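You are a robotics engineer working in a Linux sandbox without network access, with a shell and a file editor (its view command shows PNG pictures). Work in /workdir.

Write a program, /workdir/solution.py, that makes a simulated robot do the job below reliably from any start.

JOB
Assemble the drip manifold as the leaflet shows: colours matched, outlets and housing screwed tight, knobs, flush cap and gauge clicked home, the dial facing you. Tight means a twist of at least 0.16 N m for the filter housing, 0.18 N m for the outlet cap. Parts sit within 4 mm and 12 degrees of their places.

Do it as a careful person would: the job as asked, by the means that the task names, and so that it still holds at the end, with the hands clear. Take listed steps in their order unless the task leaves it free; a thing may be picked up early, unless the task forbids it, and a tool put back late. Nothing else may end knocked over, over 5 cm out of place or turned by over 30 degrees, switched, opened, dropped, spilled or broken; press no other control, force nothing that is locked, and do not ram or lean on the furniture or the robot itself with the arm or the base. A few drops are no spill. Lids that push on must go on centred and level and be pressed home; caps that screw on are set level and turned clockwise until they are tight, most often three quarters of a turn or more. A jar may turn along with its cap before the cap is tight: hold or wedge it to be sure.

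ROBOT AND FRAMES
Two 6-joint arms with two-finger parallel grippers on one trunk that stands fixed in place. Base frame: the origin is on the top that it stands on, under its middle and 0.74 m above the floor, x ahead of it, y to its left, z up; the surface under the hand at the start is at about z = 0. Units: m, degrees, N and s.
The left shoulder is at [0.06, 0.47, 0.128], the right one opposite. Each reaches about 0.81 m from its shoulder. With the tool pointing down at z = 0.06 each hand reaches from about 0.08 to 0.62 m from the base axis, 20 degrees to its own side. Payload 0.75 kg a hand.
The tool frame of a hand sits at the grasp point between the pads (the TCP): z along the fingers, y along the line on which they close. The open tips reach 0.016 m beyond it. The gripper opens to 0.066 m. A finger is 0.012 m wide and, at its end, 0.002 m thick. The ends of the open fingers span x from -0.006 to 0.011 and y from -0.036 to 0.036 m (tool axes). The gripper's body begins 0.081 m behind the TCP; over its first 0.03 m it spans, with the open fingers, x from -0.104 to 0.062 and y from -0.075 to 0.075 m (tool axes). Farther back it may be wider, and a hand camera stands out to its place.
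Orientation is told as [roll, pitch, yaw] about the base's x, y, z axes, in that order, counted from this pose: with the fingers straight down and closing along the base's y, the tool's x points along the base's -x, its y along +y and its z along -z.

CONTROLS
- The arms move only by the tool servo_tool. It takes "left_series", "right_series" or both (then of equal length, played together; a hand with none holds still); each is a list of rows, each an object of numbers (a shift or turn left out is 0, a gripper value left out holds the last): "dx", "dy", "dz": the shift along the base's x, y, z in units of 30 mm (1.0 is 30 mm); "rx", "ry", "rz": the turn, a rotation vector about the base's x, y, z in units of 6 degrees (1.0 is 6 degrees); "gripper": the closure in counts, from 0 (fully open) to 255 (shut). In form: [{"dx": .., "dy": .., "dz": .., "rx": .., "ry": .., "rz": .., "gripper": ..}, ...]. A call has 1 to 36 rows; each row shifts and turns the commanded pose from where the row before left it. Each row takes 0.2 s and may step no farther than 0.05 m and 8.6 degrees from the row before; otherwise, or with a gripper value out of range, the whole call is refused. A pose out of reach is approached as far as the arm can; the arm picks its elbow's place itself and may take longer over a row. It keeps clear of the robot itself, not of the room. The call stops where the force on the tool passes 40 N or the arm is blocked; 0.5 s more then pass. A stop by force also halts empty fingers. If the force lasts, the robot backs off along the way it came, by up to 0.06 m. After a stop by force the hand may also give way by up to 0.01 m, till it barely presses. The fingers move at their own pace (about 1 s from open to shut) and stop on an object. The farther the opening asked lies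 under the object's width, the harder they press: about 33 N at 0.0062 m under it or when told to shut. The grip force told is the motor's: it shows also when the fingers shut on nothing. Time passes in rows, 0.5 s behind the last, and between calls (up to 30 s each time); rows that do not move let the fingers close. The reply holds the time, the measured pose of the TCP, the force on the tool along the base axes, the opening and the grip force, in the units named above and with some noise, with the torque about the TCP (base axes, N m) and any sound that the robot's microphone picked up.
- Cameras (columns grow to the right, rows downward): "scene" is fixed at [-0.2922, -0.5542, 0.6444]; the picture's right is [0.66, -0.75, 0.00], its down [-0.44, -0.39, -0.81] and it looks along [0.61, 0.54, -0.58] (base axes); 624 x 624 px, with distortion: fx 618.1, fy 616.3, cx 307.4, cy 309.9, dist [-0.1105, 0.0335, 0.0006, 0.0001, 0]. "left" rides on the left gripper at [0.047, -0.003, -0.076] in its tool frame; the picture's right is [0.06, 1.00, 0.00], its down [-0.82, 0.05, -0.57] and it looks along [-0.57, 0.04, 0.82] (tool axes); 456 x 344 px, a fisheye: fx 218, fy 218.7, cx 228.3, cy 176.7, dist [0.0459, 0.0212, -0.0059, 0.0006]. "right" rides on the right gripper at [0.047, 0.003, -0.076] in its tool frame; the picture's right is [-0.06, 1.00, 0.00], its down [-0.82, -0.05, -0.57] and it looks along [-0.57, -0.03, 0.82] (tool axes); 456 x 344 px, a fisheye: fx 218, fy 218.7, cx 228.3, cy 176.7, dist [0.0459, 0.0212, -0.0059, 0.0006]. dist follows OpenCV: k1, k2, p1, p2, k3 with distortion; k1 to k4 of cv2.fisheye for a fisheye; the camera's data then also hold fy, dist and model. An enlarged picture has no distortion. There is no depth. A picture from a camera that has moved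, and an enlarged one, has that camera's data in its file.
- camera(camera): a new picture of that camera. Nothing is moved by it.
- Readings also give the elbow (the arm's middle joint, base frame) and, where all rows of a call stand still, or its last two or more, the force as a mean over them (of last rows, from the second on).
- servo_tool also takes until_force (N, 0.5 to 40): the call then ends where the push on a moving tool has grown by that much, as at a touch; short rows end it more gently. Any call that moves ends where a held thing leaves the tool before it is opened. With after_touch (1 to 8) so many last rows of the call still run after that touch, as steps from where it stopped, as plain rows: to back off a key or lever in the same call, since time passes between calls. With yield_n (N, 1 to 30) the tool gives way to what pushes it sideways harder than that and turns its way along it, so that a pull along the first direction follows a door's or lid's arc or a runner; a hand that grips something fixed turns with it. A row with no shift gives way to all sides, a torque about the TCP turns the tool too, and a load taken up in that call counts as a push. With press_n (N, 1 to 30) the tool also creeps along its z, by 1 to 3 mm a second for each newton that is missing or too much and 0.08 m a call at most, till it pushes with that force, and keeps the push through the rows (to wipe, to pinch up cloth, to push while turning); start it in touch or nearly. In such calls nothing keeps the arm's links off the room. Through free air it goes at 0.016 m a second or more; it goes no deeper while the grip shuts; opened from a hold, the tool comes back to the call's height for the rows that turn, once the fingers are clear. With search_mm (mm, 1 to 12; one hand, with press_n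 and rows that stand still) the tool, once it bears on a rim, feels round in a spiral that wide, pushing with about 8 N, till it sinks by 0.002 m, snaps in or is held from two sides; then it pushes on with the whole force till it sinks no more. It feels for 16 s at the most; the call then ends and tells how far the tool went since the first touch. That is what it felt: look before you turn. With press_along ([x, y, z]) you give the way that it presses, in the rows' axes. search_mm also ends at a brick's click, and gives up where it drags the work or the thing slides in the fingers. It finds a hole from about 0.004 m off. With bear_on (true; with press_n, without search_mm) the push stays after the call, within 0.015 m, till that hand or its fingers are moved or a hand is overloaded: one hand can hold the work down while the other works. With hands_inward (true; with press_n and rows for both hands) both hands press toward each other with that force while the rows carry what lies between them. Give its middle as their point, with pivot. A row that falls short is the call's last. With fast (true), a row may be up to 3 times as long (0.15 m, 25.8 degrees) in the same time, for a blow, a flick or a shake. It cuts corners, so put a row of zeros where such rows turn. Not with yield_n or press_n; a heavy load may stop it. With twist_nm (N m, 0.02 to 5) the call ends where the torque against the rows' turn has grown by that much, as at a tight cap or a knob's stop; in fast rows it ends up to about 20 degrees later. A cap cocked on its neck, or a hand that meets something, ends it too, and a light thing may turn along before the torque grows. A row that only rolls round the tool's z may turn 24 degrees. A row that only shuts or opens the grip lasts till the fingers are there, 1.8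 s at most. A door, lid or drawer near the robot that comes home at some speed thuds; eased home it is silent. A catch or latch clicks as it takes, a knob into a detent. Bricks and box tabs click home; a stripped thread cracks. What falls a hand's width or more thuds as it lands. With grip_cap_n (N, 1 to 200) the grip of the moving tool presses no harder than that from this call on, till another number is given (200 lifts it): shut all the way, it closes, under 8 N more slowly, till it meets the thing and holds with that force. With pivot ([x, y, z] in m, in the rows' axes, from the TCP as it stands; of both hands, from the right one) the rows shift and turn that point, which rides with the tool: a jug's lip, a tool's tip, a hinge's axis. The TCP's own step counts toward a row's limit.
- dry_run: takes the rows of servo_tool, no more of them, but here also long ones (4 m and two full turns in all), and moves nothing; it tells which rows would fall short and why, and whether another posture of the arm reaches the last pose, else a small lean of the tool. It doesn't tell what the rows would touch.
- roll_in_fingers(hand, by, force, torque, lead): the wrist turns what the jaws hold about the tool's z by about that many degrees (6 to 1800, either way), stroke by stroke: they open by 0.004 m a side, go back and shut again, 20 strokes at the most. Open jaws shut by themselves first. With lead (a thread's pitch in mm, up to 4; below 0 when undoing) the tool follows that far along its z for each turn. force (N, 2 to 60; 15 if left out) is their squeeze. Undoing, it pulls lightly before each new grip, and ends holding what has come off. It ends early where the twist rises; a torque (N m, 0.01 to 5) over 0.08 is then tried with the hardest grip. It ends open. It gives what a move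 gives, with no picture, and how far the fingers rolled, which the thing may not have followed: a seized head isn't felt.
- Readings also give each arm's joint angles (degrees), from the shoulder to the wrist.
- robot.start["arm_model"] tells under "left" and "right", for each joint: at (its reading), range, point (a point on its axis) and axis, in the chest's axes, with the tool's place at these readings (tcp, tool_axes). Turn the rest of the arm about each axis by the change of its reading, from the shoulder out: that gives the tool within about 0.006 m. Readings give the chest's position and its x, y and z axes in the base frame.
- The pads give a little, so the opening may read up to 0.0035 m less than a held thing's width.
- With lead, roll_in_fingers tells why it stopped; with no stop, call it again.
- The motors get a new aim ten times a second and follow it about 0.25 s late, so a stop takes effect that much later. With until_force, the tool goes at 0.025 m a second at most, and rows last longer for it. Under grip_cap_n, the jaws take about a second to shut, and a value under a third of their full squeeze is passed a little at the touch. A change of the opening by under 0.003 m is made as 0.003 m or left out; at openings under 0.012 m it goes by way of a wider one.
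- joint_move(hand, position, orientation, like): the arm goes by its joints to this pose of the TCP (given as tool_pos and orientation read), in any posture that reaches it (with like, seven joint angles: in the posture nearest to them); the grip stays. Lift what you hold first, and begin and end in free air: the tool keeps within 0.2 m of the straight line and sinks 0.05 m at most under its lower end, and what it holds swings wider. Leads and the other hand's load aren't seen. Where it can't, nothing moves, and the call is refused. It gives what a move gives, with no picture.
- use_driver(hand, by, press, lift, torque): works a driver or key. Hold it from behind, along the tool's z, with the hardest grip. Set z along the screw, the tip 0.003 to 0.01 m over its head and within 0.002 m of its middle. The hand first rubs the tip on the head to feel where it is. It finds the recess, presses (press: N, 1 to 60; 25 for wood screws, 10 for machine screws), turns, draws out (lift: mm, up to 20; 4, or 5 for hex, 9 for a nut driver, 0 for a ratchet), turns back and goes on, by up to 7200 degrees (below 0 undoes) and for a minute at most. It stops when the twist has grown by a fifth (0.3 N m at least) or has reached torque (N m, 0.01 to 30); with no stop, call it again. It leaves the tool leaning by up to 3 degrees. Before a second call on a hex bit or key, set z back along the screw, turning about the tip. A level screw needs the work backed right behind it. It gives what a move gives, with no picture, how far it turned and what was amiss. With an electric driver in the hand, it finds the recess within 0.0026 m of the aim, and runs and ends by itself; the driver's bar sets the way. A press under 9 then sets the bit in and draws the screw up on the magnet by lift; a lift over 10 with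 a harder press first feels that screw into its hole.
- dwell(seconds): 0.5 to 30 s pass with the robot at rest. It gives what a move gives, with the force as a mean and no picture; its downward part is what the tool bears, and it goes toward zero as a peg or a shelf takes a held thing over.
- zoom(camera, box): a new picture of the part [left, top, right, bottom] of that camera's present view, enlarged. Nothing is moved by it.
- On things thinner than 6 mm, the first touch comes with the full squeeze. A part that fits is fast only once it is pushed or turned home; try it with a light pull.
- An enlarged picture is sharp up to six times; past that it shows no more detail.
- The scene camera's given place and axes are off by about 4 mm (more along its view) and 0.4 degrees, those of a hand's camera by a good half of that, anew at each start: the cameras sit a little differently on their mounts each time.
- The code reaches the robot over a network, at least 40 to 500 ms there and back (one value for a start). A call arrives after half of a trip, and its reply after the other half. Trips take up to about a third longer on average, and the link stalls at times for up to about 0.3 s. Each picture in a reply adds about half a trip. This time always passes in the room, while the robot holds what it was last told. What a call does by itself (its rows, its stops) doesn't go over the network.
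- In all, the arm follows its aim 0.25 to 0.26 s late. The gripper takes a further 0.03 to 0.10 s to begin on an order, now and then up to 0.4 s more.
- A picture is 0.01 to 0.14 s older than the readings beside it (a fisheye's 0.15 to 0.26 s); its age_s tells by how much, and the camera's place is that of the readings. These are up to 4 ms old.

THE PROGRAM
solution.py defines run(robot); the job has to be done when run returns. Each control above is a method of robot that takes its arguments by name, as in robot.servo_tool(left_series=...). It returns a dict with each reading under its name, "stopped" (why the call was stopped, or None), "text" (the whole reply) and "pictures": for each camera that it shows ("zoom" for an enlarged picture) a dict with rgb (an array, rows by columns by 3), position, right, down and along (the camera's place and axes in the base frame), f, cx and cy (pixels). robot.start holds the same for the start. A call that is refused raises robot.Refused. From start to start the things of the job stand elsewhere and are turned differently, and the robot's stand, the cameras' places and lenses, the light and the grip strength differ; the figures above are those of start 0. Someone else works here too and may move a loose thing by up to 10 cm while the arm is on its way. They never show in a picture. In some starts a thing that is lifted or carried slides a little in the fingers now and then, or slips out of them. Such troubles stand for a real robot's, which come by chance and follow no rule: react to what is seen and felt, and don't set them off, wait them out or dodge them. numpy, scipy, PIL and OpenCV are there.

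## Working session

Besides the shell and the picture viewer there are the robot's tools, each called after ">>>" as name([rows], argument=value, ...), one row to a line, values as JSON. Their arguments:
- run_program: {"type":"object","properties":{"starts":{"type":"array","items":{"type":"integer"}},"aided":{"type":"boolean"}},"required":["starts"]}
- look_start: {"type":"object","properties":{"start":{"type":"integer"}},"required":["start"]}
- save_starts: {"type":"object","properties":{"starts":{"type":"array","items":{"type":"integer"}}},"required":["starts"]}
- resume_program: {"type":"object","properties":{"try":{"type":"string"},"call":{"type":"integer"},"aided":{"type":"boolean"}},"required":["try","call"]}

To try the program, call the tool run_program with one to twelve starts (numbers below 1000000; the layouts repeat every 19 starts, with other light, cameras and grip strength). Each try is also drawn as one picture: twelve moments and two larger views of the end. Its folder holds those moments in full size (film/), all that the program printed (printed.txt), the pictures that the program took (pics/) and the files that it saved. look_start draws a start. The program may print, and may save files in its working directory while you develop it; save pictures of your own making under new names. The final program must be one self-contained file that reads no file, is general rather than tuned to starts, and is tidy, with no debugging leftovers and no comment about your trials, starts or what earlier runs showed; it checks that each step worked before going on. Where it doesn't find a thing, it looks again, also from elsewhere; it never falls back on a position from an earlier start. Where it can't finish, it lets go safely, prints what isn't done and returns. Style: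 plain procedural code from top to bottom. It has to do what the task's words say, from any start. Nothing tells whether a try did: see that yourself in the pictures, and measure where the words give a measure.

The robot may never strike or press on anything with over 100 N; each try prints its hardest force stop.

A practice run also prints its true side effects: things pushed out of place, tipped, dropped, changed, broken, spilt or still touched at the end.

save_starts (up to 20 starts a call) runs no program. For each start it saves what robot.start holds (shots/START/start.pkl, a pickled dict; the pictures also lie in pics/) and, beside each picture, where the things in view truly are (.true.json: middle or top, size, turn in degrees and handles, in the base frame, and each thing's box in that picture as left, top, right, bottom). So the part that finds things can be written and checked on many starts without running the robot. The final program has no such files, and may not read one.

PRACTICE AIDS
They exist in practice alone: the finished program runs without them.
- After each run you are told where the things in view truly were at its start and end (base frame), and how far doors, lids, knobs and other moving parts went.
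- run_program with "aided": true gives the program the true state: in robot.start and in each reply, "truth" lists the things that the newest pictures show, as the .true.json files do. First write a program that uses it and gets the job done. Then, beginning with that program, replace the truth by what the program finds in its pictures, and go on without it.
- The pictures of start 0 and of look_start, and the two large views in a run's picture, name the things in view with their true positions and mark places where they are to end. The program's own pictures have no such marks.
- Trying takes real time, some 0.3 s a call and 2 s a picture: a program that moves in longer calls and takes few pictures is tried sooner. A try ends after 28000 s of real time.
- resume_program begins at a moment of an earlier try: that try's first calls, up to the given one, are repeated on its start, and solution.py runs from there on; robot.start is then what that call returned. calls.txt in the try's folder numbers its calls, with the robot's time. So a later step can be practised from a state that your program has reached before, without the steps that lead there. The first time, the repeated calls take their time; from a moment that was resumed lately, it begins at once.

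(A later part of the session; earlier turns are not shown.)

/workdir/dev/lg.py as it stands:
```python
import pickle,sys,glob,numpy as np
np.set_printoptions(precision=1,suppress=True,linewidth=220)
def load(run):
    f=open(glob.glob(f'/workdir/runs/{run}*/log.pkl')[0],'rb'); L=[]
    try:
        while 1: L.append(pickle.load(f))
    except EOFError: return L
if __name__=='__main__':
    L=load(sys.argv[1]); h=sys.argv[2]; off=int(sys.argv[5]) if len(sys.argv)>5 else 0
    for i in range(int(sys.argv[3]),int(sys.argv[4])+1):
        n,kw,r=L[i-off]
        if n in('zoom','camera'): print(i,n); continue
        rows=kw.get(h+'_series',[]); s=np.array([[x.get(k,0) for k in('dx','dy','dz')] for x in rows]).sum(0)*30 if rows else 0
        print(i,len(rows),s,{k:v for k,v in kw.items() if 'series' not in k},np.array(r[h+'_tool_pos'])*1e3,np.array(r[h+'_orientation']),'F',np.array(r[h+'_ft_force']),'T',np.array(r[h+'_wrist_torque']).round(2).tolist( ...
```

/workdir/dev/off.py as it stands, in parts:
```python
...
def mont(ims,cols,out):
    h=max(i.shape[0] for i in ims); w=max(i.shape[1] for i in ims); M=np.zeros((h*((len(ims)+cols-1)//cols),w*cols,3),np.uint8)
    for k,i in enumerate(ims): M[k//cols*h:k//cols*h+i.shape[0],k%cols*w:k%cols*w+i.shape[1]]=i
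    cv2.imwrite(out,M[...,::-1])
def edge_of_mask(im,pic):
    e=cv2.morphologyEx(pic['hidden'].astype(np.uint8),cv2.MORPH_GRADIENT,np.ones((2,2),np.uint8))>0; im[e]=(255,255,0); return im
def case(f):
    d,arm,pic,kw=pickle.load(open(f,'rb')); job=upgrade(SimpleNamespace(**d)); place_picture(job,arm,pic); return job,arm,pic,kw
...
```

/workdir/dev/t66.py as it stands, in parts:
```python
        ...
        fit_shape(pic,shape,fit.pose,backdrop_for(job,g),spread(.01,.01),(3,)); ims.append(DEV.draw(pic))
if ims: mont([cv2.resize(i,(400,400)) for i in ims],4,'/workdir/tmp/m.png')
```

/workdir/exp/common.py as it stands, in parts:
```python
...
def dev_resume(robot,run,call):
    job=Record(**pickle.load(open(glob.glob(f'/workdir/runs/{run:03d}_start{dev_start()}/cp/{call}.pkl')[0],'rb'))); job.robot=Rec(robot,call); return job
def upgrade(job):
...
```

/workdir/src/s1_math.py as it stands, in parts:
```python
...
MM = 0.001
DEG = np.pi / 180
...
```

>>> run_program(starts=[76,80,86,87,88,89,90,91])

```text
start 76: the program ran to its end; ended at 360 s after 194 calls; force stops 0; side effects: none; picture: runs/042_start76/film.png
truly, at the start (base frame, m): drip manifold middle [0.393, -0.001, 0.039], turned -90.0 degrees; filter screen middle [0.238, 0.164, 0.029], turned 63.0 degrees; flow insert middle [0.109, -0.04, 0.013], turned -79.0 degrees; line marker middle [0.321, -0.298, 0.056], turned -89.0 degrees; flow insert middle [0.256, 0.053, 0.013], turned 61.0 degrees; line marker middle [0.413, -0.297, 0.056], turned -89.0 degrees; flow insert middle [0.17, -0.149, 0.013], turned 24.0 degrees; line marker middle [0.275, -0.299, 0.056], turned -89.0 degrees; flow insert middle [0.155, 0.226, 0.013], turned -161.0 degrees; line marker middle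 [0.367, -0.298, 0.056], turned -89.0 degrees; filter housing middle [0.459, 0.347, 0.025], turned -21.0 degrees; flush cap middle [0.087, 0.297, 0.008], turned -177.0 degrees; pressure gauge middle [0.264, 0.279, 0.01], turned -160.0 degrees; outlet cap middle [0.267, 0.444, 0.021], turned -105.0 degrees; valve knob middle [0.214, 0.109, 0.008], turned -3.0 degrees; outlet cap middle [0.357, 0.376, 0.021], turned -61.0 degrees
truly, at the end (base frame, m): drip manifold middle [0.393, -0.001, 0.039], turned -90.0 degrees; filter screen middle [0.238, 0.164, 0.029], turned 63.0 degrees; flow insert middle [0.109, -0.04, 0.013], turned -79.0 degrees; line marker middle [0.321, -0.298, 0.056], turned -89.0 degrees; flow insert middle [0.256, 0.053, 0.013], turned 61.0 degrees; line marker middle [0.413, -0.297, 0.056], turned -89.0 degrees; flow insert middle [0.17, -0.149, 0.013], turned 24.0 degrees; line marker middle [0.275, -0.299, 0.056], turned -89.0 degrees; line marker middle [0.367, -0.298, 0.056], turned -89.0 degrees; filter housing middle [0.459, 0.347, 0.025], turned -21.0 degrees; pressure gauge middle [0.264, 0.279, 0.01], turned -160.0 degrees; outlet cap middle [0.267, 0.444, 0.021], turned -105.0 degrees; valve knob middle [0.359, 0.021, 0.054], turned 71.0 degrees; outlet cap middle [0.357, 0.376, 0.021], turned -61.0 degrees; valve knob middle [0.358, -0.107, 0.054], turned 122.0 degrees; outlet cap middle [0.164, -0.029, 0.021], turned -35.0 degrees
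what was taken for the knob does not look like it; trying again
the knob is not where it was; trying again
[True, True, True, True]

start 80: the program ran to its end; ended at 320 s after 185 calls; force stops 0; side effects: none; picture: runs/042_start80/film.png
truly, at the start (base frame, m): drip manifold middle [0.434, -0.014, 0.039], turned -90.0 degrees; filter screen middle [0.472, 0.343, 0.029], turned 84.0 degrees; flow insert middle [0.362, 0.244, 0.013], turned 173.0 degrees; line marker middle [0.369, -0.366, 0.056], turned -103.0 degrees; flow insert middle [0.238, -0.027, 0.013], turned -17.0 degrees; line marker middle [0.458, -0.386, 0.056], turned -103.0 degrees; flow insert middle [0.321, -0.23, 0.013], turned 59.0 degrees; line marker middle [0.324, -0.356, 0.056], turned -103.0 degrees; flow insert middle [0.074, 0.057, 0.013], turned -135.0 degrees; line marker middle [0.413, -0.376, 0.056], turned -103.0 degrees; filter housing middle [0.359, 0.35, 0.025], turned -20.0 degrees; flush cap middle [0.499, 0.249, 0.008], turned -115.0 degrees; pressure gauge middle [0.192, 0.283, 0.01], turned 55.0 degrees; outlet cap middle [0.298, 0.07, 0.021], turned -132.0 degrees; valve knob middle [0.286, -0.002, 0.008], turned 25.0 degrees; outlet cap middle [0.234, 0.034, 0.021], turned -86.0 degrees
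truly, at the end (base frame, m): drip manifold middle [0.434, -0.014, 0.039], turned -90.0 degrees; filter screen middle [0.472, 0.343, 0.029], turned 84.0 degrees; flow insert middle [0.362, 0.244, 0.013], turned 173.0 degrees; line marker middle [0.369, -0.366, 0.056], turned -103.0 degrees; flow insert middle [0.238, -0.027, 0.013], turned -17.0 degrees; line marker middle [0.458, -0.386, 0.056], turned -103.0 degrees; flow insert middle [0.321, -0.23, 0.013], turned 59.0 degrees; line marker middle [0.324, -0.356, 0.056], turned -103.0 degrees; flow insert middle [0.074, 0.057, 0.013], turned -135.0 degrees; line marker middle [0.413, -0.376, 0.056], turned -103.0 degrees; filter housing middle [0.359, 0.35, 0.025], turned -20.0 degrees; flush cap middle [0.499, 0.249, 0.008], turned -115.0 degrees; pressure gauge middle [0.192, 0.283, 0.01], turned 55.0 degrees; outlet cap middle [0.298, 0.07, 0.021], turned -132.0 degrees; valve knob middle [0.4, 0.009, 0.054], turned 24.0 degrees; outlet cap middle [0.234, 0.034, 0.021], turned -86.0 degrees
[True, True, True, True]

start 86: the program ran to its end; ended at 315 s after 184 calls; force stops 0; side effects: none; picture: runs/042_start86/film.png
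truly, at the start (base frame, m): drip manifold middle [0.434, -0.014, 0.039], turned -90.0 degrees; filter screen middle [0.199, -0.008, 0.029], turned -178.0 degrees; flow insert middle [0.331, 0.021, 0.013], turned 107.0 degrees; line marker middle [0.313, -0.349, 0.056], turned -69.0 degrees; flow insert middle [0.11, 0.198, 0.013], turned -81.0 degrees; line marker middle [0.399, -0.316, 0.056], turned -69.0 degrees; flow insert middle [0.213, 0.108, 0.013], turned 13.0 degrees; line marker middle [0.27, -0.366, 0.056], turned -69.0 degrees; flow insert middle [0.243, 0.031, 0.013], turned 105.0 degrees; line marker middle [0.356, -0.333, 0.056], turned -69.0 degrees; filter housing middle [0.368, 0.37, 0.025], turned -126.0 degrees; flush cap middle [0.312, 0.275, 0.008], turned 179.0 degrees; pressure gauge middle [0.114, 0.073, 0.01], turned 25.0 degrees; outlet cap middle [0.102, -0.085, 0.021], turned 154.0 degrees; valve knob middle [0.191, -0.14, 0.008], turned 54.0 degrees; outlet cap middle [0.32, -0.244, 0.021], turned 121.0 degrees
truly, at the end (base frame, m): drip manifold middle [0.434, -0.014, 0.039], turned -90.0 degrees; filter screen middle [0.199, -0.008, 0.029], turned -178.0 degrees; flow insert middle [0.331, 0.021, 0.013], turned 107.0 degrees; line marker middle [0.313, -0.349, 0.056], turned -69.0 degrees; flow insert middle [0.11, 0.198, 0.013], turned -81.0 degrees; line marker middle [0.399, -0.316, 0.056], turned -69.0 degrees; flow insert middle [0.213, 0.108, 0.013], turned 13.0 degrees; line marker middle [0.27, -0.366, 0.056], turned -69.0 degrees; flow insert middle [0.243, 0.031, 0.013], turned 105.0 degrees; line marker middle [0.356, -0.333, 0.056], turned -69.0 degrees; filter housing middle [0.368, 0.37, 0.025], turned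 -126.0 degrees; flush cap middle [0.312, 0.275, 0.008], turned 179.0 degrees; pressure gauge middle [0.114, 0.073, 0.01], turned 25.0 degrees; outlet cap middle [0.102, -0.085, 0.021], turned 154.0 degrees; valve knob middle [0.4, 0.008, 0.054], turned 134.0 degrees; outlet cap middle [0.32, -0.244, 0.021], turned 121.0 degrees
[True, True, True, True]

start 87: the program ran to its end; ended at 381 s after 176 calls; force stops 0; side effects: none; picture: runs/042_start87/film.png
truly, at the start (base frame, m): drip manifold middle [0.365, -0.009, 0.039], turned -90.0 degrees; filter screen middle [0.307, 0.332, 0.029], turned -48.0 degrees; flow insert middle [0.238, -0.045, 0.013], turned -36.0 degrees; line marker middle [0.32, -0.374, 0.056], turned -93.0 degrees; flow insert middle [0.394, 0.249, 0.013], turned 4.0 degrees; line marker middle [0.412, -0.379, 0.056], turned -93.0 degrees; flow insert middle [0.307, -0.301, 0.013], turned 22.0 degrees; line marker middle [0.274, -0.371, 0.056], turned -93.0 degrees; flow insert middle [0.138, 0.299, 0.013], turned -29.0 degrees; line marker middle [0.366, -0.376, 0.056], turned -93.0 degrees; filter housing middle [0.381, 0.352, 0.025], turned -79.0 degrees; flush cap middle [0.159, -0.069, 0.008], turned 120.0 degrees; pressure gauge middle [0.229, 0.254, 0.01], turned -131.0 degrees; outlet cap middle [0.243, -0.171, 0.021], turned 110.0 degrees; valve knob middle [0.118, -0.222, 0.008], turned -105.0 degrees; outlet cap middle [0.129, 0.11, 0.021], turned -46.0 degrees
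truly, at the end (base frame, m): drip manifold middle [0.365, -0.009, 0.039], turned -90.0 degrees; filter screen middle [0.307, 0.332, 0.029], turned -48.0 degrees; flow insert middle [0.238, -0.045, 0.013], turned -36.0 degrees; line marker middle [0.32, -0.374, 0.056], turned -93.0 degrees; flow insert middle [0.394, 0.249, 0.013], turned 4.0 degrees; line marker middle [0.412, -0.379, 0.056], turned -93.0 degrees; flow insert middle [0.307, -0.301, 0.013], turned 22.0 degrees; line marker middle [0.274, -0.371, 0.056], turned -93.0 degrees; flow insert middle [0.138, 0.299, 0.013], turned -29.0 degrees; line marker middle [0.366, -0.376, 0.056], turned -93.0 degrees; filter housing middle [0.381, 0.352, 0.025], turned -79.0 degrees; flush cap middle [0.159, -0.069, 0.008], turned 120.0 degrees; pressure gauge middle [0.229, 0.254, 0.01], turned -131.0 degrees; outlet cap middle [0.199, -0.234, 0.021], turned 119.0 degrees; valve knob middle [0.331, -0.051, 0.054], turned -176.0 degrees; outlet cap middle [0.129, 0.11, 0.021], turned -46.0 degrees
[True, True, True, True]

start 88: the program ran to its end; ended at 373 s after 187 calls; force stops 0; side effects: none; picture: runs/042_start88/film.png
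truly, at the start (base frame, m): drip manifold middle [0.433, -0.082, 0.039], turned -88.0 degrees; filter screen middle [0.496, 0.231, 0.029], turned -94.0 degrees; flow insert middle [0.229, -0.081, 0.013], turned -128.0 degrees; line marker middle [0.308, -0.367, 0.056], turned -99.0 degrees; flow insert middle [0.082, 0.15, 0.013], turned -79.0 degrees; line marker middle [0.399, -0.382, 0.056], turned -99.0 degrees; flow insert middle [0.192, -0.333, 0.013], turned -92.0 degrees; line marker middle [0.262, -0.36, 0.056], turned -99.0 degrees; flow insert middle [0.319, -0.235, 0.013], turned -129.0 degrees; line marker middle [0.353, -0.374, 0.056], turned -99.0 degrees; filter housing middle [0.241, 0.047, 0.025], turned 84.0 degrees; flush cap middle [0.321, 0.096, 0.008], turned -62.0 degrees; pressure gauge middle [0.278, 0.342, 0.01], turned 67.0 degrees; outlet cap middle [0.297, -0.033, 0.021], turned -109.0 degrees; valve knob middle [0.141, -0.194, 0.008], turned -177.0 degrees; outlet cap middle [0.147, 0.173, 0.021], turned 96.0 degrees
truly, at the end (base frame, m): drip manifold middle [0.433, -0.082, 0.039], turned -88.0 degrees; filter screen middle [0.496, 0.231, 0.029], turned -94.0 degrees; flow insert middle [0.229, -0.081, 0.013], turned -128.0 degrees; line marker middle [0.308, -0.367, 0.056], turned -99.0 degrees; flow insert middle [0.082, 0.15, 0.013], turned -79.0 degrees; line marker middle [0.399, -0.382, 0.056], turned -99.0 degrees; flow insert middle [0.192, -0.333, 0.013], turned -92.0 degrees; line marker middle [0.262, -0.36, 0.056], turned -99.0 degrees; flow insert middle [0.319, -0.235, 0.013], turned -129.0 degrees; line marker middle [0.353, -0.374, 0.056], turned -99.0 degrees; filter housing middle [0.241, 0.047, 0.025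], turned 84.0 degrees; flush cap middle [0.321, 0.096, 0.008], turned -62.0 degrees; pressure gauge middle [0.278, 0.342, 0.01], turned 67.0 degrees; outlet cap middle [0.297, -0.033, 0.021], turned -109.0 degrees; valve knob middle [0.398, -0.061, 0.054], turned 112.0 degrees; outlet cap middle [0.147, 0.173, 0.021], turned 96.0 degrees
what was taken for the knob does not look like it; trying again
the knob is not where it was; trying again
[True, True, True, True]

start 89: the program ran to its end; ended at 343 s after 178 calls; force stops 0; side effects: none; picture: runs/042_start89/film.png
truly, at the start (base frame, m): drip manifold middle [0.434, -0.014, 0.039], turned -90.0 degrees; filter screen middle [0.177, 0.208, 0.029], turned -157.0 degrees; flow insert middle [0.288, -0.066, 0.013], turned -93.0 degrees; line marker middle [0.47, -0.379, 0.056], turned -86.0 degrees; flow insert middle [0.181, -0.108, 0.013], turned 130.0 degrees; line marker middle [0.562, -0.373, 0.056], turned -86.0 degrees; flow insert middle [0.199, -0.218, 0.013], turned 57.0 degrees; line marker middle [0.424, -0.382, 0.056], turned -86.0 degrees; flow insert middle [0.322, -0.338, 0.013], turned -147.0 degrees; line marker middle [0.516, -0.376, 0.056], turned -86.0 degrees; filter housing middle [0.241, 0.365, 0.025], turned -37.0 degrees; flush cap middle [0.471, 0.388, 0.008], turned 178.0 degrees; pressure gauge middle [0.099, 0.131, 0.01], turned -81.0 degrees; outlet cap middle [0.317, -0.13, 0.021], turned -148.0 degrees; valve knob middle [0.185, 0.11, 0.008], turned -58.0 degrees; outlet cap middle [0.487, 0.285, 0.021], turned -133.0 degrees
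truly, at the end (base frame, m): drip manifold middle [0.434, -0.014, 0.039], turned -90.0 degrees; filter screen middle [0.177, 0.208, 0.029], turned -157.0 degrees; flow insert middle [0.288, -0.066, 0.013], turned -93.0 degrees; line marker middle [0.47, -0.379, 0.056], turned -86.0 degrees; flow insert middle [0.181, -0.108, 0.013], turned 130.0 degrees; line marker middle [0.562, -0.373, 0.056], turned -86.0 degrees; flow insert middle [0.199, -0.218, 0.013], turned 57.0 degrees; line marker middle [0.424, -0.382, 0.056], turned -86.0 degrees; flow insert middle [0.322, -0.338, 0.013], turned -147.0 degrees; line marker middle [0.516, -0.376, 0.056], turned -86.0 degrees; filter housing middle [0.241, 0.365, 0.025], turned -37.0 degrees; flush cap middle [0.471, 0.388, 0.008], turned 178.0 degrees; pressure gauge middle [0.099, 0.131, 0.01], turned -81.0 degrees; outlet cap middle [0.317, -0.13, 0.021], turned -148.0 degrees; valve knob middle [0.4, 0.008, 0.054], turned 0.0 degrees; outlet cap middle [0.487, 0.285, 0.021], turned -133.0 degrees
[True, True, True, True]

start 90: the program ran to its end; ended at 339 s after 182 calls; force stops 0; side effects: none; picture: runs/042_start90/film.png
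truly, at the start (base frame, m): drip manifold middle [0.439, -0.015, 0.039], turned -91.0 degrees; filter screen middle [0.535, 0.332, 0.029], turned 91.0 degrees; flow insert middle [0.188, 0.174, 0.013], turned 56.0 degrees; line marker middle [0.378, -0.356, 0.056], turned -86.0 degrees; flow insert middle [0.133, 0.343, 0.013], turned -104.0 degrees; line marker middle [0.469, -0.35, 0.056], turned -86.0 degrees; flow insert middle [0.318, -0.022, 0.013], turned 162.0 degrees; line marker middle [0.332, -0.359, 0.056], turned -86.0 degrees; flow insert middle [0.228, 0.292, 0.013], turned -8.0 degrees; line marker middle [0.424, -0.353, 0.056], turned -86.0 degrees; filter housing middle [0.106, 0.082, 0.025], turned -58.0 degrees; flush cap middle [0.066, 0.193, 0.008], turned -62.0 degrees; pressure gauge middle [0.308, 0.242, 0.01], turned 51.0 degrees; outlet cap middle [0.204, 0.07, 0.021], turned -16.0 degrees; valve knob middle [0.33, -0.071, 0.008], turned 76.0 degrees; outlet cap middle [0.457, 0.366, 0.021], turned -50.0 degrees
truly, at the end (base frame, m): drip manifold middle [0.438, -0.015, 0.039], turned -91.0 degrees; filter screen middle [0.535, 0.332, 0.029], turned 91.0 degrees; flow insert middle [0.188, 0.174, 0.013], turned 56.0 degrees; line marker middle [0.378, -0.356, 0.056], turned -86.0 degrees; flow insert middle [0.133, 0.343, 0.013], turned -104.0 degrees; line marker middle [0.469, -0.35, 0.056], turned -86.0 degrees; flow insert middle [0.318, -0.022, 0.013], turned 162.0 degrees; line marker middle [0.332, -0.359, 0.056], turned -86.0 degrees; flow insert middle [0.228, 0.292, 0.013], turned -8.0 degrees; line marker middle [0.424, -0.353, 0.056], turned -86.0 degrees; filter housing middle [0.106, 0.082, 0.025], turned -58.0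 degrees; flush cap middle [0.066, 0.193, 0.008], turned -62.0 degrees; pressure gauge middle [0.308, 0.242, 0.01], turned 51.0 degrees; outlet cap middle [0.204, 0.07, 0.021], turned -16.0 degrees; valve knob middle [0.402, -0.185, 0.054], turned 105.0 degrees; outlet cap middle [0.457, 0.366, 0.021], turned -50.0 degrees
[True, True, True, True]

start 91: the program ran to its end; ended at 686 s after 363 calls; force stops 3, the hardest at 48 N; side effects: none; picture: runs/042_start91/film.png
truly, at the start (base frame, m): drip manifold middle [0.434, 0.036, 0.039], turned -90.0 degrees; filter screen middle [0.28, 0.126, 0.029], turned -175.0 degrees; flow insert middle [0.214, 0.098, 0.013], turned 170.0 degrees; line marker middle [0.401, -0.333, 0.056], turned -87.0 degrees; flow insert middle [0.242, 0.327, 0.013], turned 161.0 degrees; flow insert middle [0.359, -0.246, 0.013], turned -166.0 degrees; line marker middle [0.355, -0.335, 0.056], turned -87.0 degrees; flow insert middle [0.317, 0.178, 0.013], turned 125.0 degrees; line marker middle [0.447, -0.331, 0.056], turned -87.0 degrees; filter housing middle [0.506, 0.318, 0.025], turned 41.0 degrees; flush cap middle [0.188, 0.274, 0.008], turned 12.0 degrees; pressure gauge middle [0.413, 0.428, 0.01], turned -68.0 degrees; outlet cap middle [0.302, 0.332, 0.021], turned -80.0 degrees; valve knob middle [0.193, 0.196, 0.008], turned -32.0 degrees; outlet cap middle [0.249, -0.07, 0.021], turned -172.0 degrees; valve knob middle [0.303, 0.061, 0.008], turned 45.0 degrees
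truly, at the end (base frame, m): drip manifold middle [0.433, 0.035, 0.039], turned -90.0 degrees; filter screen middle [0.28, 0.126, 0.029], turned -175.0 degrees; flow insert middle [0.214, 0.098, 0.013], turned 170.0 degrees; line marker middle [0.401, -0.333, 0.056], turned -87.0 degrees; flow insert middle [0.242, 0.327, 0.013], turned 161.0 degrees; flow insert middle [0.359, -0.246, 0.013], turned -166.0 degrees; line marker middle [0.355, -0.335, 0.056], turned -87.0 degrees; flow insert middle [0.317, 0.178, 0.013], turned 125.0 degrees; filter housing middle [0.506, 0.318, 0.025], turned 41.0 degrees; flush cap middle [0.188, 0.274, 0.008], turned 12.0 degrees; pressure gauge middle [0.413, 0.428, 0.01], turned -68.0 degrees; outlet cap middle [0.302, 0.332, 0.021], turned -80.0 degrees; valve knob middle [0.398, -0.135, 0.054], turned -139.0 degrees; outlet cap middle [0.249, -0.07, 0.021], turned -172.0 degrees; valve knob middle [0.399, 0.057, 0.054], turned 163.0 degrees; outlet cap middle [0.436, -0.228, 0.021], turned -114.0 degrees
the left hand met something: stopped in row 9 (left hand): the force on the tool passed its limit at 48 N (the readings are from after the stop); the commanded pose is now the measured one; trying again
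the hand cannot get at the knob; trying again
the hand cannot get at the knob; trying again
the hand cannot get at the knob; trying again
the hand cannot get at the knob; trying again
the hand cannot get at the knob; trying again
the hand cannot get at the knob; trying again
the hand cannot get at the knob; trying again
the hand cannot get at the knob; trying again
the hand cannot get at the knob; trying again
the hand cannot get at the knob; trying again
the left hand met something: stopped in row 10 (left hand): the force on the tool passed its limit at 47 N (the readings are from after the stop); the commanded pose is now the measured one; trying again
the hand cannot get at the knob; trying again
the left hand met something: stopped in row 9 (left hand): the force on the tool passed its limit at 44 N (the readings are from after the stop); the commanded pose is now the measured one; trying again
[True, True, True, True]
```

```bash
cd /workdir; grep -h "pressed" runs/042_start*/dev.txt | awk '{print $3, ($4=="t"?"-":$4)}' | sort | uniq -c; grep -v "things\|board " runs/042_start91/dev.txt | cut -c1-200 | sed -n 1,150p
```

```text
     31 12 -
      1 12 snap
      3 20 -
     28 20 snap
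      3 26 snap
#3 labels [0.44 0.06 0.  ] [0.55 0.8  0.32 0.54] [0. 1. 2. 3.]
#54 leaflet [0.54 0.03 0.  ] 28.95
#56 markers [0.9  0.74 0.85 0.69] [1. 3. 0. 2.]
#56 rack [ 421.   -329.59    0.63] 3.36 match 0.94
#56 gone cap [ 0.66  0.3  -0.  ]
#56 CHECKPOINT STEP 0 knob t 123 cpu 14
#56 TAKE None knob left [ 0.19  0.2  -0.  ] cost 3.14 tilts 0.00 0.00 room 7.15 t 98.70
#60 look 0.54 likeness 0.89 1.00
#60 miss [  3.69   3.75 -58.75] [-0.54  0.2  -0.11]
#62 look 0.69 likeness 0.87 1.00
#62 miss [ 0.3  -0.13 -4.5 ] [ 0.05 -0.27  0.06]
#64 look 0.73 likeness 0.86 1.00
#64 miss [ 1.53  0.84 -4.63] [ 0.09 -0.   -0.34]
#65    reply: stopped in row 9 (left hand): the force on the tool passed its limit at 48 N (the readings are from after the stop); the commanded pose is now the measured one | heard None []
#65 TROUBLE the left hand met something: stopped in row 9 (left hand): the force on the tool passed its limit at 48 N (the readings are from after the stop); the commanded pose is now the measured one
#65 CHECKPOINT trouble t 144 cpu 16
#67 TAKE None knob left [ 0.16  0.03 -0.  ] cost 2.64 tilts 0.00 0.00 room 7.15 t 129.60
#70 look 0.38 likeness 0.93 1.00
#70 miss [  1.61  -0.48 -57.6 ] [-0.35  0.37  0.23]
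#72 look 0.51 likeness 0.95 1.00
#72 miss [ 1.14 -1.5  -3.95] [-0.14  0.01 -0.41]
#74 look 0.51 likeness 0.95 1.00
#74 miss [ 2.22  0.38 -4.78] [ 0.2   0.   -0.01]
#76 look 0.62 likeness 0.95 1.00
#76 miss [ 1.01  0.12 -5.31] [ 0.48  0.25 -0.21]
#78 look 0.62 likeness 0.95 1.00
#78 miss [ 2.12  0.72 -5.24] [ 0.37 -0.05 -0.3 ]
#78 TROUBLE the hand cannot get at the knob
#78 CHECKPOINT trouble t 168 cpu 19
#80 TAKE None knob left [ 0.3   0.06 -0.  ] cost 2.62 tilts 0.00 0.00 room 7.15 t 151.90
#82 gone knob [ 0.31  0.11 -0.  ]
#83 look 0.48 likeness 0.92 1.00
#83 miss [  0.23  -3.05 -59.51] [-0.18 -0.23 -0.08]
#85 look 0.56 likeness 0.94 1.00
#85 miss [-0.57 -1.2  -4.15] [ 0.32  0.22 -0.33]
#87 look 0.55 likeness 0.94 1.00
#87 miss [ 1.77  0.48 -4.33] [ 0.39  0.14 -0.22]
#89 look 0.57 likeness 0.94 1.00
#89 miss [ 1.42  0.37 -4.32] [ 0.16  0.19 -0.13]
#91 look 0.54 likeness 0.93 1.00
#91 miss [ 1.04  1.09 -4.59] [0.34 0.14 0.07]
#91 TROUBLE the hand cannot get at the knob
#91 CHECKPOINT trouble t 191 cpu 22
#93 TAKE None knob left [ 0.16  0.03 -0.  ] cost 3.05 tilts 0.40 0.00 room 7.15 t 174.00
#96 look 0.39 likeness 0.94 1.00
#96 miss [  3.5   -1.14 -56.32] [-0.25 -0.36  0.14]
#98 look 0.52 likeness 0.95 1.00
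#98 miss [ 1.07  0.44 -3.94] [-0.02  0.16  0.28]
#100 look 0.52 likeness 0.94 1.00
#100 miss [ 1.16  0.49 -4.05] [ 0.31  0.18 -0.22]
#102 look 0.50 likeness 0.94 1.00
#102 miss [ 0.23  0.41 -4.33] [ 0.21  0.09 -0.22]
#104 look 0.52 likeness 0.94 1.00
#104 miss [ 1.22  0.79 -4.33] [0.3  0.04 0.19]
#104 TROUBLE the hand cannot get at the knob
#104 CHECKPOINT trouble t 210 cpu 24
#106 TAKE None knob left [ 0.3   0.06 -0.  ] cost 2.92 tilts 0.00 0.00 room 7.15 t 196.20
#109 look 0.53 likeness 0.92 1.00
#109 miss [ -4.12  -1.88 -59.05] [-0.05 -0.11 -0.48]
#111 look 0.64 likeness 0.90 1.00
#111 miss [ 0.25 -2.01 -4.35] [ 0.22 -0.28 -0.53]
#113 look 0.64 likeness 0.92 1.00
#113 miss [ 1.97 -0.36 -5.04] [0.33 0.25 0.27]
#115 look 0.64 likeness 0.92 1.00
#115 miss [ 1.56  0.76 -5.72] [ 0.24  0.14 -0.33]
#117 look 0.63 likeness 0.91 1.00
#117 miss [ 0.75  1.44 -5.56] [-0.01 -0.08 -0.33]
#117 TROUBLE the hand cannot get at the knob
#117 CHECKPOINT trouble t 235 cpu 26
#119 TAKE None knob left [ 0.25  0.01 -0.  ] cost 2.69 tilts 0.00 0.00 room 7.15 t 219.50
#122 look 0.45 likeness 0.93 1.00
#122 miss [  2.56  -3.11 -60.38] [-0.14  0.09 -0.51]
#124 look 0.49 likeness 0.93 1.00
#124 miss [ 1.46  3.02 -3.95] [ 0.17 -0.18  0.15]
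#126 look 0.53 likeness 0.94 1.00
#126 miss [ 0.16 -1.2  -3.94] [-0.11  0.09 -0.35]
#128 look 0.54 likeness 0.93 1.00
#128 miss [ 2.24  1.05 -4.6 ] [ 0.31  0.18 -0.25]
#130 look 0.51 likeness 0.95 1.00
#130 miss [ 0.47  0.6  -4.19] [ 0.4   0.13 -0.05]
#130 TROUBLE the hand cannot get at the knob
#130 CHECKPOINT trouble t 257 cpu 29
#132 TAKE None knob left [ 0.16  0.03 -0.  ] cost 3.01 tilts 0.33 0.00 room 7.15 t 241.70
#135 look 0.41 likeness 0.90 1.00
#135 miss [  1.43  -2.06 -58.18] [-0.17 -0.17 -0.26]
#137 look 0.57 likeness 0.92 1.00
#137 miss [-0.06 -0.09 -4.54] [-0.17  0.05 -0.21]
#139 look 0.61 likeness 0.93 1.00
#139 miss [ 1.39 -0.04 -4.97] [ 0.08  0.13 -0.11]
#141 look 0.60 likeness 0.92 1.00
#141 miss [ 2.1   0.6  -5.36] [ 0.74  0.1  -0.1 ]
#143 look 0.63 likeness 0.93 1.00
#143 miss [ 0.79  0.32 -5.42] [ 0.23 -0.11  0.19]
#143 TROUBLE the hand cannot get at the knob
#143 CHECKPOINT trouble t 277 cpu 31
#145 TAKE None knob left [ 0.3   0.06 -0.  ] cost 2.93 tilts 0.00 0.00 room 7.15 t 263.40
#148 look 0.36 likeness 0.93 1.00
#148 miss [  0.17  -3.77 -60.41] [-0.11 -0.1  -0.19]
#150 look 0.50 likeness 0.95 1.00
#150 miss [-0.13 -0.33 -3.54] [ 0.12 -0.18  0.07]
#152 look 0.56 likeness 0.96 1.00
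#152 miss [ 0.27  1.04 -3.84] [0.56 0.3  0.26]
#154 look 0.52 likeness 0.95 1.00
#154 miss [ 2.58  0.57 -3.87] [-0.06 -0.13 -0.43]
#156 look 0.53 likeness 0.94 1.00
#156 miss [-1.22  1.04 -3.89] [0.54 0.38 0.66]
#156 TROUBLE the hand cannot get at the knob
#156 CHECKPOINT trouble t 298 cpu 34
#158 TAKE None knob left [ 0.16  0.03 -0.  ] cost 3.22 tilts 0.00 0.00 room 7.15 t 286.70
#161 look 0.40 likeness 0.93 1.00
#161 miss [  3.41  -2.8  -59.38] [-0.29 -0.19  0.43]
#163 look 0.50 likeness 0.94 1.00
#163 miss [ 1.58  3.51 -3.25] [-0.02 -0.05 -0.02]
#165 look 0.54 likeness 0.94 1.00
#165 miss [ 1.02 -0.08 -3.62] [ 0.1  -0.16  0.08]
#167 look 0.54 likeness 0.94 1.00
#167 miss [ 1.43  0.38 -3.98] [ 0.29 -0.19 -0.02]
#169 look 0.54 likeness 0.95 1.00
#169 miss [ 0.86  0.09 -4.08] [ 0.37 -0.02 -0.02]
#169 TROUBLE the hand cannot get at the knob
#169 CHECKPOINT trouble t 318 cpu 37
#171 TAKE None knob left [ 0.25  0.01 -0.  ] cost 3.03 tilts 0.47 0.00 room 7.15 t 310.40
#174 look 0.42 likeness 0.93 1.00
#174 miss [  0.35  -2.95 -56.27] [-0.04 -0.43  0.2 ]
#176 look 0.54 likeness 0.94 1.00
#176 miss [ 0.55  0.1  -4.27] [ 0.03 -0.28 -0.15]
#178 look 0.55 likeness 0.95 1.00
#178 miss [ 0.91 -0.47 -4.09] [ 0.21  0.26 -0.16]
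#180 look 0.54 likeness 0.95 1.00
#180 miss [ 2.4   1.01 -4.12] [ 0.48  0.01 -0.15]
#182 look 0.51 likeness 0.96 1.00
#182 miss [-0.68  0.35 -4.02] [ 0.23  0.22 -0.06]
#182 TROUBLE the hand cannot get at the knob
#182 CHECKPOINT trouble t 338 cpu 39
#184 TAKE None knob left [ 0.16  0.03 -0.  ] cost 3.29 tilts 0.39 0.00 room 7.15 t 332.80
#187 look 0.46 likeness 0.91 1.00
#187 miss [  1.95   1.41 -57.96] [-0.28  0.13  0.53]
#189 look 0.68 likeness 0.89 1.00
#189 miss [ 2.76 -1.46 -5.33] [-0.13 -0.02 -0.11]
#191 look 0.67 likeness 0.87 1.00
#191 miss [ 2.67  1.53 -5.29] [ 0.09 -0.08 -0.11]
#193 look 0.72 likeness 0.90 1.00
#193 miss [ 1.55  0.04 -5.57] [ 0.31 -0.08 -0.11]
#195 look 0.69 likeness 0.89 1.00
#195 miss [-0.82  1.99 -5.72] [ 0.61  0.14 -0.1 ]
#195 TROUBLE the hand cannot get at the knob
#195 CHECKPOINT trouble t 358 cpu 42
#197 TAKE None knob left [ 0.19  0.2  -0.  ] cost 3.29 tilts 0.27 0.00 room 7.15 t 356.80
#200 look 0.43 likeness 0.93 1.00
#200 miss [ -2.64  -8.61 -58.08] [-0.06  0.27 -0.21]
```

```bash
cd /workdir && python dev/lg.py 042_start91 left 57 79 | cut -c1-200; grep "board left" runs/042_start91/dev.txt | head -12; grep -v "things\|board " runs/042_start91/dev.txt | cut -c1-200 | sed -n 150,260p | grep -v "look 0"
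```

```text
57 0 0 {} [313.1 503.6 236.3] [-0.4 -1.5  0.4] F [0.8 0.1 0.3] T [-0.01, 0.03, -0.01] 0.066  
58 15 [-124.6 -311.9 -168.9] {} [188.6 190.6  71.6] [ -0.3  -0.1 -14. ] F [ 2.3 -1.9  5.8] T [0.29, 0.14, -0.05] 0.046  
59 camera
60 zoom
61 11 [  5.2   5.7 -59.3] {} [192.5 194.4  16. ] [ -1.    0.2 -14.1] F [-0.7 -3.2 17.4] T [0.81, 0.05, 0.04] 0.046  
62 zoom
63 9 [ 0.2  0.  -4.5] {} [191.4 193.2  16.1] [ -1.   -0.1 -13.7] F [-4.1  0.9 33. ] T [1.36, 0.18, 0.14] 0.0467  
64 zoom
65 9 [ 1.4  1.1 -4.6] {} [193.1 193.2  16.2] [ -1.3  -0.3 -14. ] F [-0.9  2.5  1.5] T [-0.12, -0.08, 0.06] 0.0462 stopped in row 9 (left hand): the force on the too 
66 1 [0 0 0] {} [193.1 193.2  16.3] [ -1.2  -0.3 -14. ] F [0.  2.1 1.5] T [-0.11, -0.1, 0.01] 0.0462  
67 6 [ 2.3 -4.1 71.8] {} [194.3 191.   79.9] [ -1.9  -0.7 -14.1] F [-0.4  0.4 -8.3] T [-0.33, -0.08, 0.06] 0.046  
68 15 [ -34.7 -158.8  -20.1] {} [162.1  27.   70.3] [  0.   -0.6 -74.4] F [ 0.4 -4.   5.5] T [0.31, 0.06, 0.02] 0.046  
69 camera
70 zoom
71 11 [  2.5  -0.1 -56.8] {} [162.9  27.3  15.8] [ -0.5  -0.7 -73.7] F [-0.2 -2.1 10.6] T [0.41, -0.06, 0.11] 0.046  
72 zoom
73 9 [ 1.2 -1.4 -3.9] {} [162.   25.1  16.1] [ -0.7  -1.  -74.1] F [-0.5 -4.4 17.3] T [0.77, -0.15, 0.11] 0.0457  
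74 zoom
75 10 [ 2.2  0.5 -4.8] {} [163.4  25.   16. ] [ -0.6  -1.3 -73.9] F [-2.9 -0.5 23.5] T [0.91, -0.22, 0.19] 0.0455  
76 zoom
77 10 [ 1.   0.3 -5.3] {} [162.1  24.3  16. ] [ -0.9  -1.1 -73.8] F [-5.3  6.7 30.2] T [1.09, -0.28, 0.32] 0.0452  
78 zoom
79 1 [0 0 0] {} [162.1  24.3  16. ] [ -0.9  -1.1 -73.7] F [-6.9  7.4 30. ] T [1.11, -0.29, 0.32] 0.0452  
#3 board left match 0.89 262 surprise 1.57 move [  3.12  -1.13 -10.66] [-0.49  0.29  1.01]
#5 board left match 0.86 351 surprise 1.54 move [-0.4  -4.15 -0.58] [-0.28 -0.42 -0.23]
#7 board left match 0.76 278 surprise 2.47 move [ 3.03 -2.8   0.93] [-0.26  0.01  0.03]
#9 board left match 0.87 319 surprise 1.14 move [-1.74 -0.51 -0.05] [-0.15 -0.16  0.03]
#237 board left match 0.82 296 surprise 0.92 move [-0.37  0.28  0.44] [-0.01 -0.11 -0.06]
#239 board left match 0.77 241 surprise 1.86 move [ 0.28  0.57 -0.08] [-0.08 -0.18 -0.02]
#246 board left match 0.78 301 surprise 1.11 move [0.17 0.13 0.33] [-0.03 -0.14  0.01]
#326 board left match 0.75 50 surprise 1.83 move [-2.6  -1.21 -1.54] [ 0.03  0.06 -0.22]
#200 miss [ -2.64  -8.61 -58.08] [-0.06  0.27 -0.21]
#202 miss [ 1.66  0.22 -3.24] [ 0.15 -0.04 -0.14]
#204 miss [ 1.32  0.88 -3.7 ] [ 0.41  0.02 -0.14]
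#205    reply: stopped in row 10 (left hand): the force on the tool passed its limit at 47 N (the readings are from after the stop); the commanded pose is now the measured one | heard None []
#205 TROUBLE the left hand met something: stopped in row 10 (left hand): the force on the tool passed its limit at 47 N (the readings are from after the stop); the commanded pose is now the measured o
#205 CHECKPOINT trouble t 375 cpu 44
#207 TAKE None knob left [ 0.16  0.03 -0.  ] cost 3.54 tilts 0.00 0.00 room 7.15 t 378.50
#210 miss [  0.6   -2.52 -55.48] [-0.55  0.36 -0.07]
#212 miss [-2.7  -0.32 -4.84] [ 0.14 -0.16  0.08]
#214 miss [ 1.63  1.28 -4.86] [ 0.17  0.09 -0.02]
#216 miss [ 1.57  1.1  -4.67] [ 0.64 -0.09 -0.32]
#218 miss [ 0.59 -0.48 -4.84] [-0.18 -0.12  0.18]
#218 TROUBLE the hand cannot get at the knob
#218 CHECKPOINT trouble t 393 cpu 47
#220 TAKE None knob left [ 0.3   0.06 -0.  ] cost 3.29 tilts 0.00 0.00 room 7.15 t 401.50
#223 miss [ -0.82  -1.   -60.84] [-0.1  -0.31  0.21]
#225 miss [-0.84 -1.26 -3.71] [ 0.12 -0.14 -0.14]
#227 miss [ 1.7   1.05 -3.  ] [ 0.41 -0.07 -0.04]
#229 miss [-1.69 -0.05 -3.27] [ 0.13 -0.   -0.04]
#231 miss [ 2.64  2.45 -3.16] [0.42 0.06 0.06]
#233 shut t 423.50 F [-1.21  2.77 -0.09] T [0.15 0.18 0.02] open 24.80 32.80
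#235 in hand [ 1.61  1.89  5.71  1.28  0.23 -0.13] match 0.46 51
#236 CHECKPOINT over knob t 420 cpu 50
#239 in hand [ 1.88  1.77  5.13  1.29  0.24 -0.13] match 0.53 48
#239 line up [-0.92 -1.21 10.23]
#240 line up [-0.8  -0.11  4.44]
#241 dip [-0.78  0.99  4.46] aim 6.00 t 439.00 F [-5.2  4.6  2. ] T [0.13 0.03 0.05] open 24.50 33.20
#241 sunk [-0.78  0.99  4.46] t 439.00 F [-5.2  4.6  2. ] T [0.13 0.03 0.05] open 24.50 33.20
#242 pressed 12  t 442.10 F [ 2.47 -4.72 14.93] T [ 0.34  0.24 -0.04] open 24.50 33.30
#246 check 0.57 60 [-0.2  -0.21  0.55  0.19 -0.05 -0.  ]
#252    reply: None | heard snap []
#252 pressed 20 snap t 458.90 F [ 0.75 -2.75 23.55] T [0.51 0.47 0.03] open 5.30 0.10
#255 CHECKPOINT STEP 1 knob t 446 cpu 50
#255 TAKE None knob right [ 0.25  0.01 -0.  ] cost 3.23 tilts 7.56 7.50 room 7.47 t 463.30
#259 miss [  0.22  -0.84 -59.39] [-0.27 -0.33  0.07]
#261 miss [1.51 0.27 0.14] [-0.11  0.34 -0.45]
#262 shut t 479.50 F [0.53 4.71 9.39] T [-0.49  0.16 -0.02] open 24.50 32.80
#264 in hand [-2.14  0.1  -0.3   0.2   0.46  0.28] match 0.69 51
#265 CHECKPOINT over knob t 463 cpu 52
#268 in hand [-2.06  0.11 -0.69  0.21  0.47  0.28] match 0.62 39
#268 line up [-0.42 -0.57  6.57]
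#269 dip [-0.93 -0.9  10.84] aim 7.57 t 490.30 F [ -6.6 -10.3   2.6] T [ 0.22 -0.21  0.08] open 24.30 33.70
#270 scribbled [-0.67  0.67  9.63] t 497.70 F [-3.3 -6.   2.8] T [ 0.4  -0.19  0.03] open 24.30 33.10
#271 dip [-0.57  0.67  9.53] aim 3.57 t 498.90 F [5.7 7.7 9.8] T [-0.27  0.18 -0.04] open 24.30 32.70
#272 scribbled [-0.49 -0.72  2.2 ] t 506.20 F [ 0.9 -1.   1.8] T [-0.11  0.06  0.02] open 24.30 32.50
#272 sunk [-0.49 -0.72  2.2 ] t 506.20 F [ 0.9 -1.   1.8] T [-0.11  0.06  0.02] open 24.30 32.50
#273 pressed 12  t 509.40 F [ 8.38 11.28 15.9 ] T [-0.41  0.34 -0.02] open 24.30 33.20
#277 check 0.62 72 [-0.03  0.32  0.56 -0.33  0.06  0.  ]
#283    reply: None | heard snap []
#283 pressed 20 snap t 527.70 F [ 4.82  6.72 24.03] T [-0.66  0.49 -0.03] open 5.00 2.60
#286 CHECKPOINT STEP 2 knob t 507 cpu 53
#286 TAKE None knob right [ 0.16  0.03 -0.  ] cost 2.72 tilts 0.16 0.00 room 7.15 t 533.00
#289 miss [  3.57  -3.2  -50.08] [ 0.52  0.31 -0.18]
#291 miss [0.33 0.12 0.85] [-0.13  0.21 -0.15]
#292 shut t 544.30 F [1.19 4.16 7.59] T [-0.32  0.25 -0.01] open 24.80 33.40
#294 in hand [-0.66 -0.   -1.53  0.13  0.28  0.05] match 0.46 41
#295 CHECKPOINT over knob t 524 cpu 55
#298 in hand [-0.7   0.08 -1.86  0.13  0.28  0.05] match 0.58 38
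#298 line up [ 0.72 -1.31  6.01]
#299 line up [0.41 0.08 6.02]
#300 dip [-0.48 -0.06  5.73] aim 7.02 t 559.30 F [-0.1 -2.3  2.9] T [-0.02  0.    0.02] open 24.80 33.10
#301 dip [-0.85 -0.23  2.54] aim 3.02 t 560.50 F [-3.1 -3.3  2.4] T [-0.19  0.16 -0.03] open 24.80 33.20
#301 sunk [-0.85 -0.23  2.54] t 560.50 F [-3.1 -3.3  2.4] T [-0.19  0.16 -0.03] open 24.80 33.20
#302 pressed 12  t 563.60 F [ 5.57  5.06 16.06] T [-0.31  0.34  0.02] open 24.80 32.80
#306 check 0.53 64 [-0.45 -0.01  1.61  0.01 -0.11 -0.  ]
#312    reply: None | heard snap []
#312 pressed 20 snap t 581.60 F [ 4.73  4.93 23.73] T [-0.5   0.5   0.04] open 3.70 0.90
#315 CHECKPOINT STEP 3 knob t 551 cpu 55
#315 TAKE None knob left [ 0.19  0.2  -0.  ] cost 0.98 tilts 0.58 0.00 room 12.00 t 586.30
#319 miss [ -1.76  -4.38 -57.4 ] [-0.22 -0.87  0.16]
#321 miss [ 4.3  -0.01 -4.64] [-0.2   0.29 -0.2 ]
#322    reply: stopped in row 9 (left hand): the force on the tool passed its limit at 44 N (the readings are from after the stop); the commanded pose is now the measured one | heard None []
#322 TROUBLE the left hand met something: stopped in row 9 (left hand): the force on the tool passed its limit at 44 N (the readings are from after the stop); the commanded pose is now the measured on
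#322 CHECKPOINT trouble t 563 cpu 57
#326 TAKE None knob right [ 0.19  0.2  -0.  ] cost 16.50 tilts 30.00 30.00 room 7.83 t 608.70
#330 miss [ -0.93   2.96 -60.03] [-0.24  0.22 -0.15]
#332 miss [ 2.48 -3.23 -2.02] [-0.39  0.42 -0.27]
#334 miss [ 1.32 -0.11 -0.81] [0.19 0.25 0.13]
#335 shut t 628.50 F [ -4.29 -18.64   2.42] T [ 0.39 -0.1  -0.12] open 24.50 32.80
#337 in hand [-1.24 -0.17  0.24 -0.28 -0.44  0.07] match 0.77 56
#338 CHECKPOINT over knob t 586 cpu 59
#341 in hand [-1.09 -0.23  0.28 -0.28 -0.44  0.07] match 0.92 45
#341 line up [1.8  0.61 5.8 ]
#342 line up [-0.52 -0.02  4.62]
#343 dip [-0.8  -0.26  8.93] aim 6.00 t 643.40 F [2.1 2.  7.9] T [-0.29  0.11 -0.25] open 24.50 33.40
#344 dip [ 0.3  -0.18  7.93] aim 2.00 t 644.50 F [-2.2 -5.3  9.2] T [-0.18 -0.01 -0.17] open 24.50 33.10
#345 scribbled [-0.47 -0.3   1.18] t 651.90 F [ 3.2 -0.4  3.9] T [ 0.36 -0.07  0.15] open 24.50 33.00
#345 sunk [-0.47 -0.3   1.18] t 651.90 F [ 3.2 -0.4  3.9] T [ 0.36 -0.07  0.15] open 24.50 33.00
#346 pressed 12  t 655.10 F [-1.55 -0.49 15.01] T [-0.19  0.   -0.2 ] open 24.50 33.40
#350 check 0.69 72 [-0.06  0.25  0.71 -0.15 -0.07  0.  ]
```

```bash
cd /workdir && cat > dev/t70.py <<'E'
from off import *
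ims=[]
for f in ['042_start91/cases/0064_look_knob','042_start91/cases/0078_look_knob','042_start91/cases/0059_hover_knob']+[x[14:-4] for x in sorted(glob.glob('/workdir/runs/042_start89/cases/*look_knob.pkl'))[1:3]+sorted(glob.glob('/workdir/runs/042_start89/cases/*hover_knob.pkl'))[:1]]:
    job,arm,pic,kw=case('/workdir/runs/'+f+'.pkl')
    e=job.errors[arm.errors:arm.errors+21]; d=np.sqrt(np.diag(job.doubt))[arm.errors:arm.errors+21]
    print(f,arm.hand,'joints',e[:6]/DEG,'base',e[6:9]/MM,'cam',e[9:12]/MM,'+-',d[9:12]/MM,e[12:15]/DEG,'rest',e[15:18]/MM)
    im=np.clip(pic['rgb']*1.3,0,255).astype(np.uint8); ims.append(edge_of_mask(im,pic))
mont(ims,3,'/workdir/tmp/m.png')
E
python dev/t70.py
```

```text
042_start91/cases/0064_look_knob left joints [-0.23 -0.58  0.39  0.38  1.05  0.46] base [ 0.01 -0.07  3.98] cam [-1.34  1.05 -5.39] +- [0.79 1.1  1.31] [0.04 0.07 0.07] rest [-0. -0. -0.]
042_start91/cases/0078_look_knob left joints [-0.23 -0.58  0.39  0.38  1.05  0.46] base [ 0.01 -0.07  3.98] cam [-1.34  1.05 -5.39] +- [0.79 1.1  1.31] [0.04 0.07 0.07] rest [-0. -0. -0.]
042_start91/cases/0059_hover_knob left joints [-0.23 -0.58  0.39  0.38  1.05  0.46] base [ 0.01 -0.07  3.98] cam [-1.34  1.05 -5.39] +- [0.79 1.1  1.31] [0.04 0.07 0.07] rest [-0. -0. -0.]
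042_start89/cases/0062_look_knob left joints [ 1.05 -0.11 -0.12 -3.87 -1.02  0.86] base [0.05 0.03 0.06] cam [-0.03  0.96 -0.39] +- [0.81 1.11 1.33] [-0.09  0.04  0.04] rest [-0. -0. -0.]
042_start89/cases/0091_look_knob right joints [ 0.39  0.05 -0.32 -1.51 -0.75 -1.81] base [-0.03 -0.02  0.98] cam [0.9  1.77 1.53] +- [0.76 1.09 1.29] [-0.05  0.1   0.04] rest [-0. -0.  0.]
042_start89/cases/0059_hover_knob left joints [ 1.05 -0.11 -0.12 -3.87 -1.02  0.86] base [0.05 0.03 0.06] cam [-0.03  0.96 -0.39] +- [0.81 1.11 1.33] [-0.09  0.04  0.04] rest [-0. -0. -0.]
```

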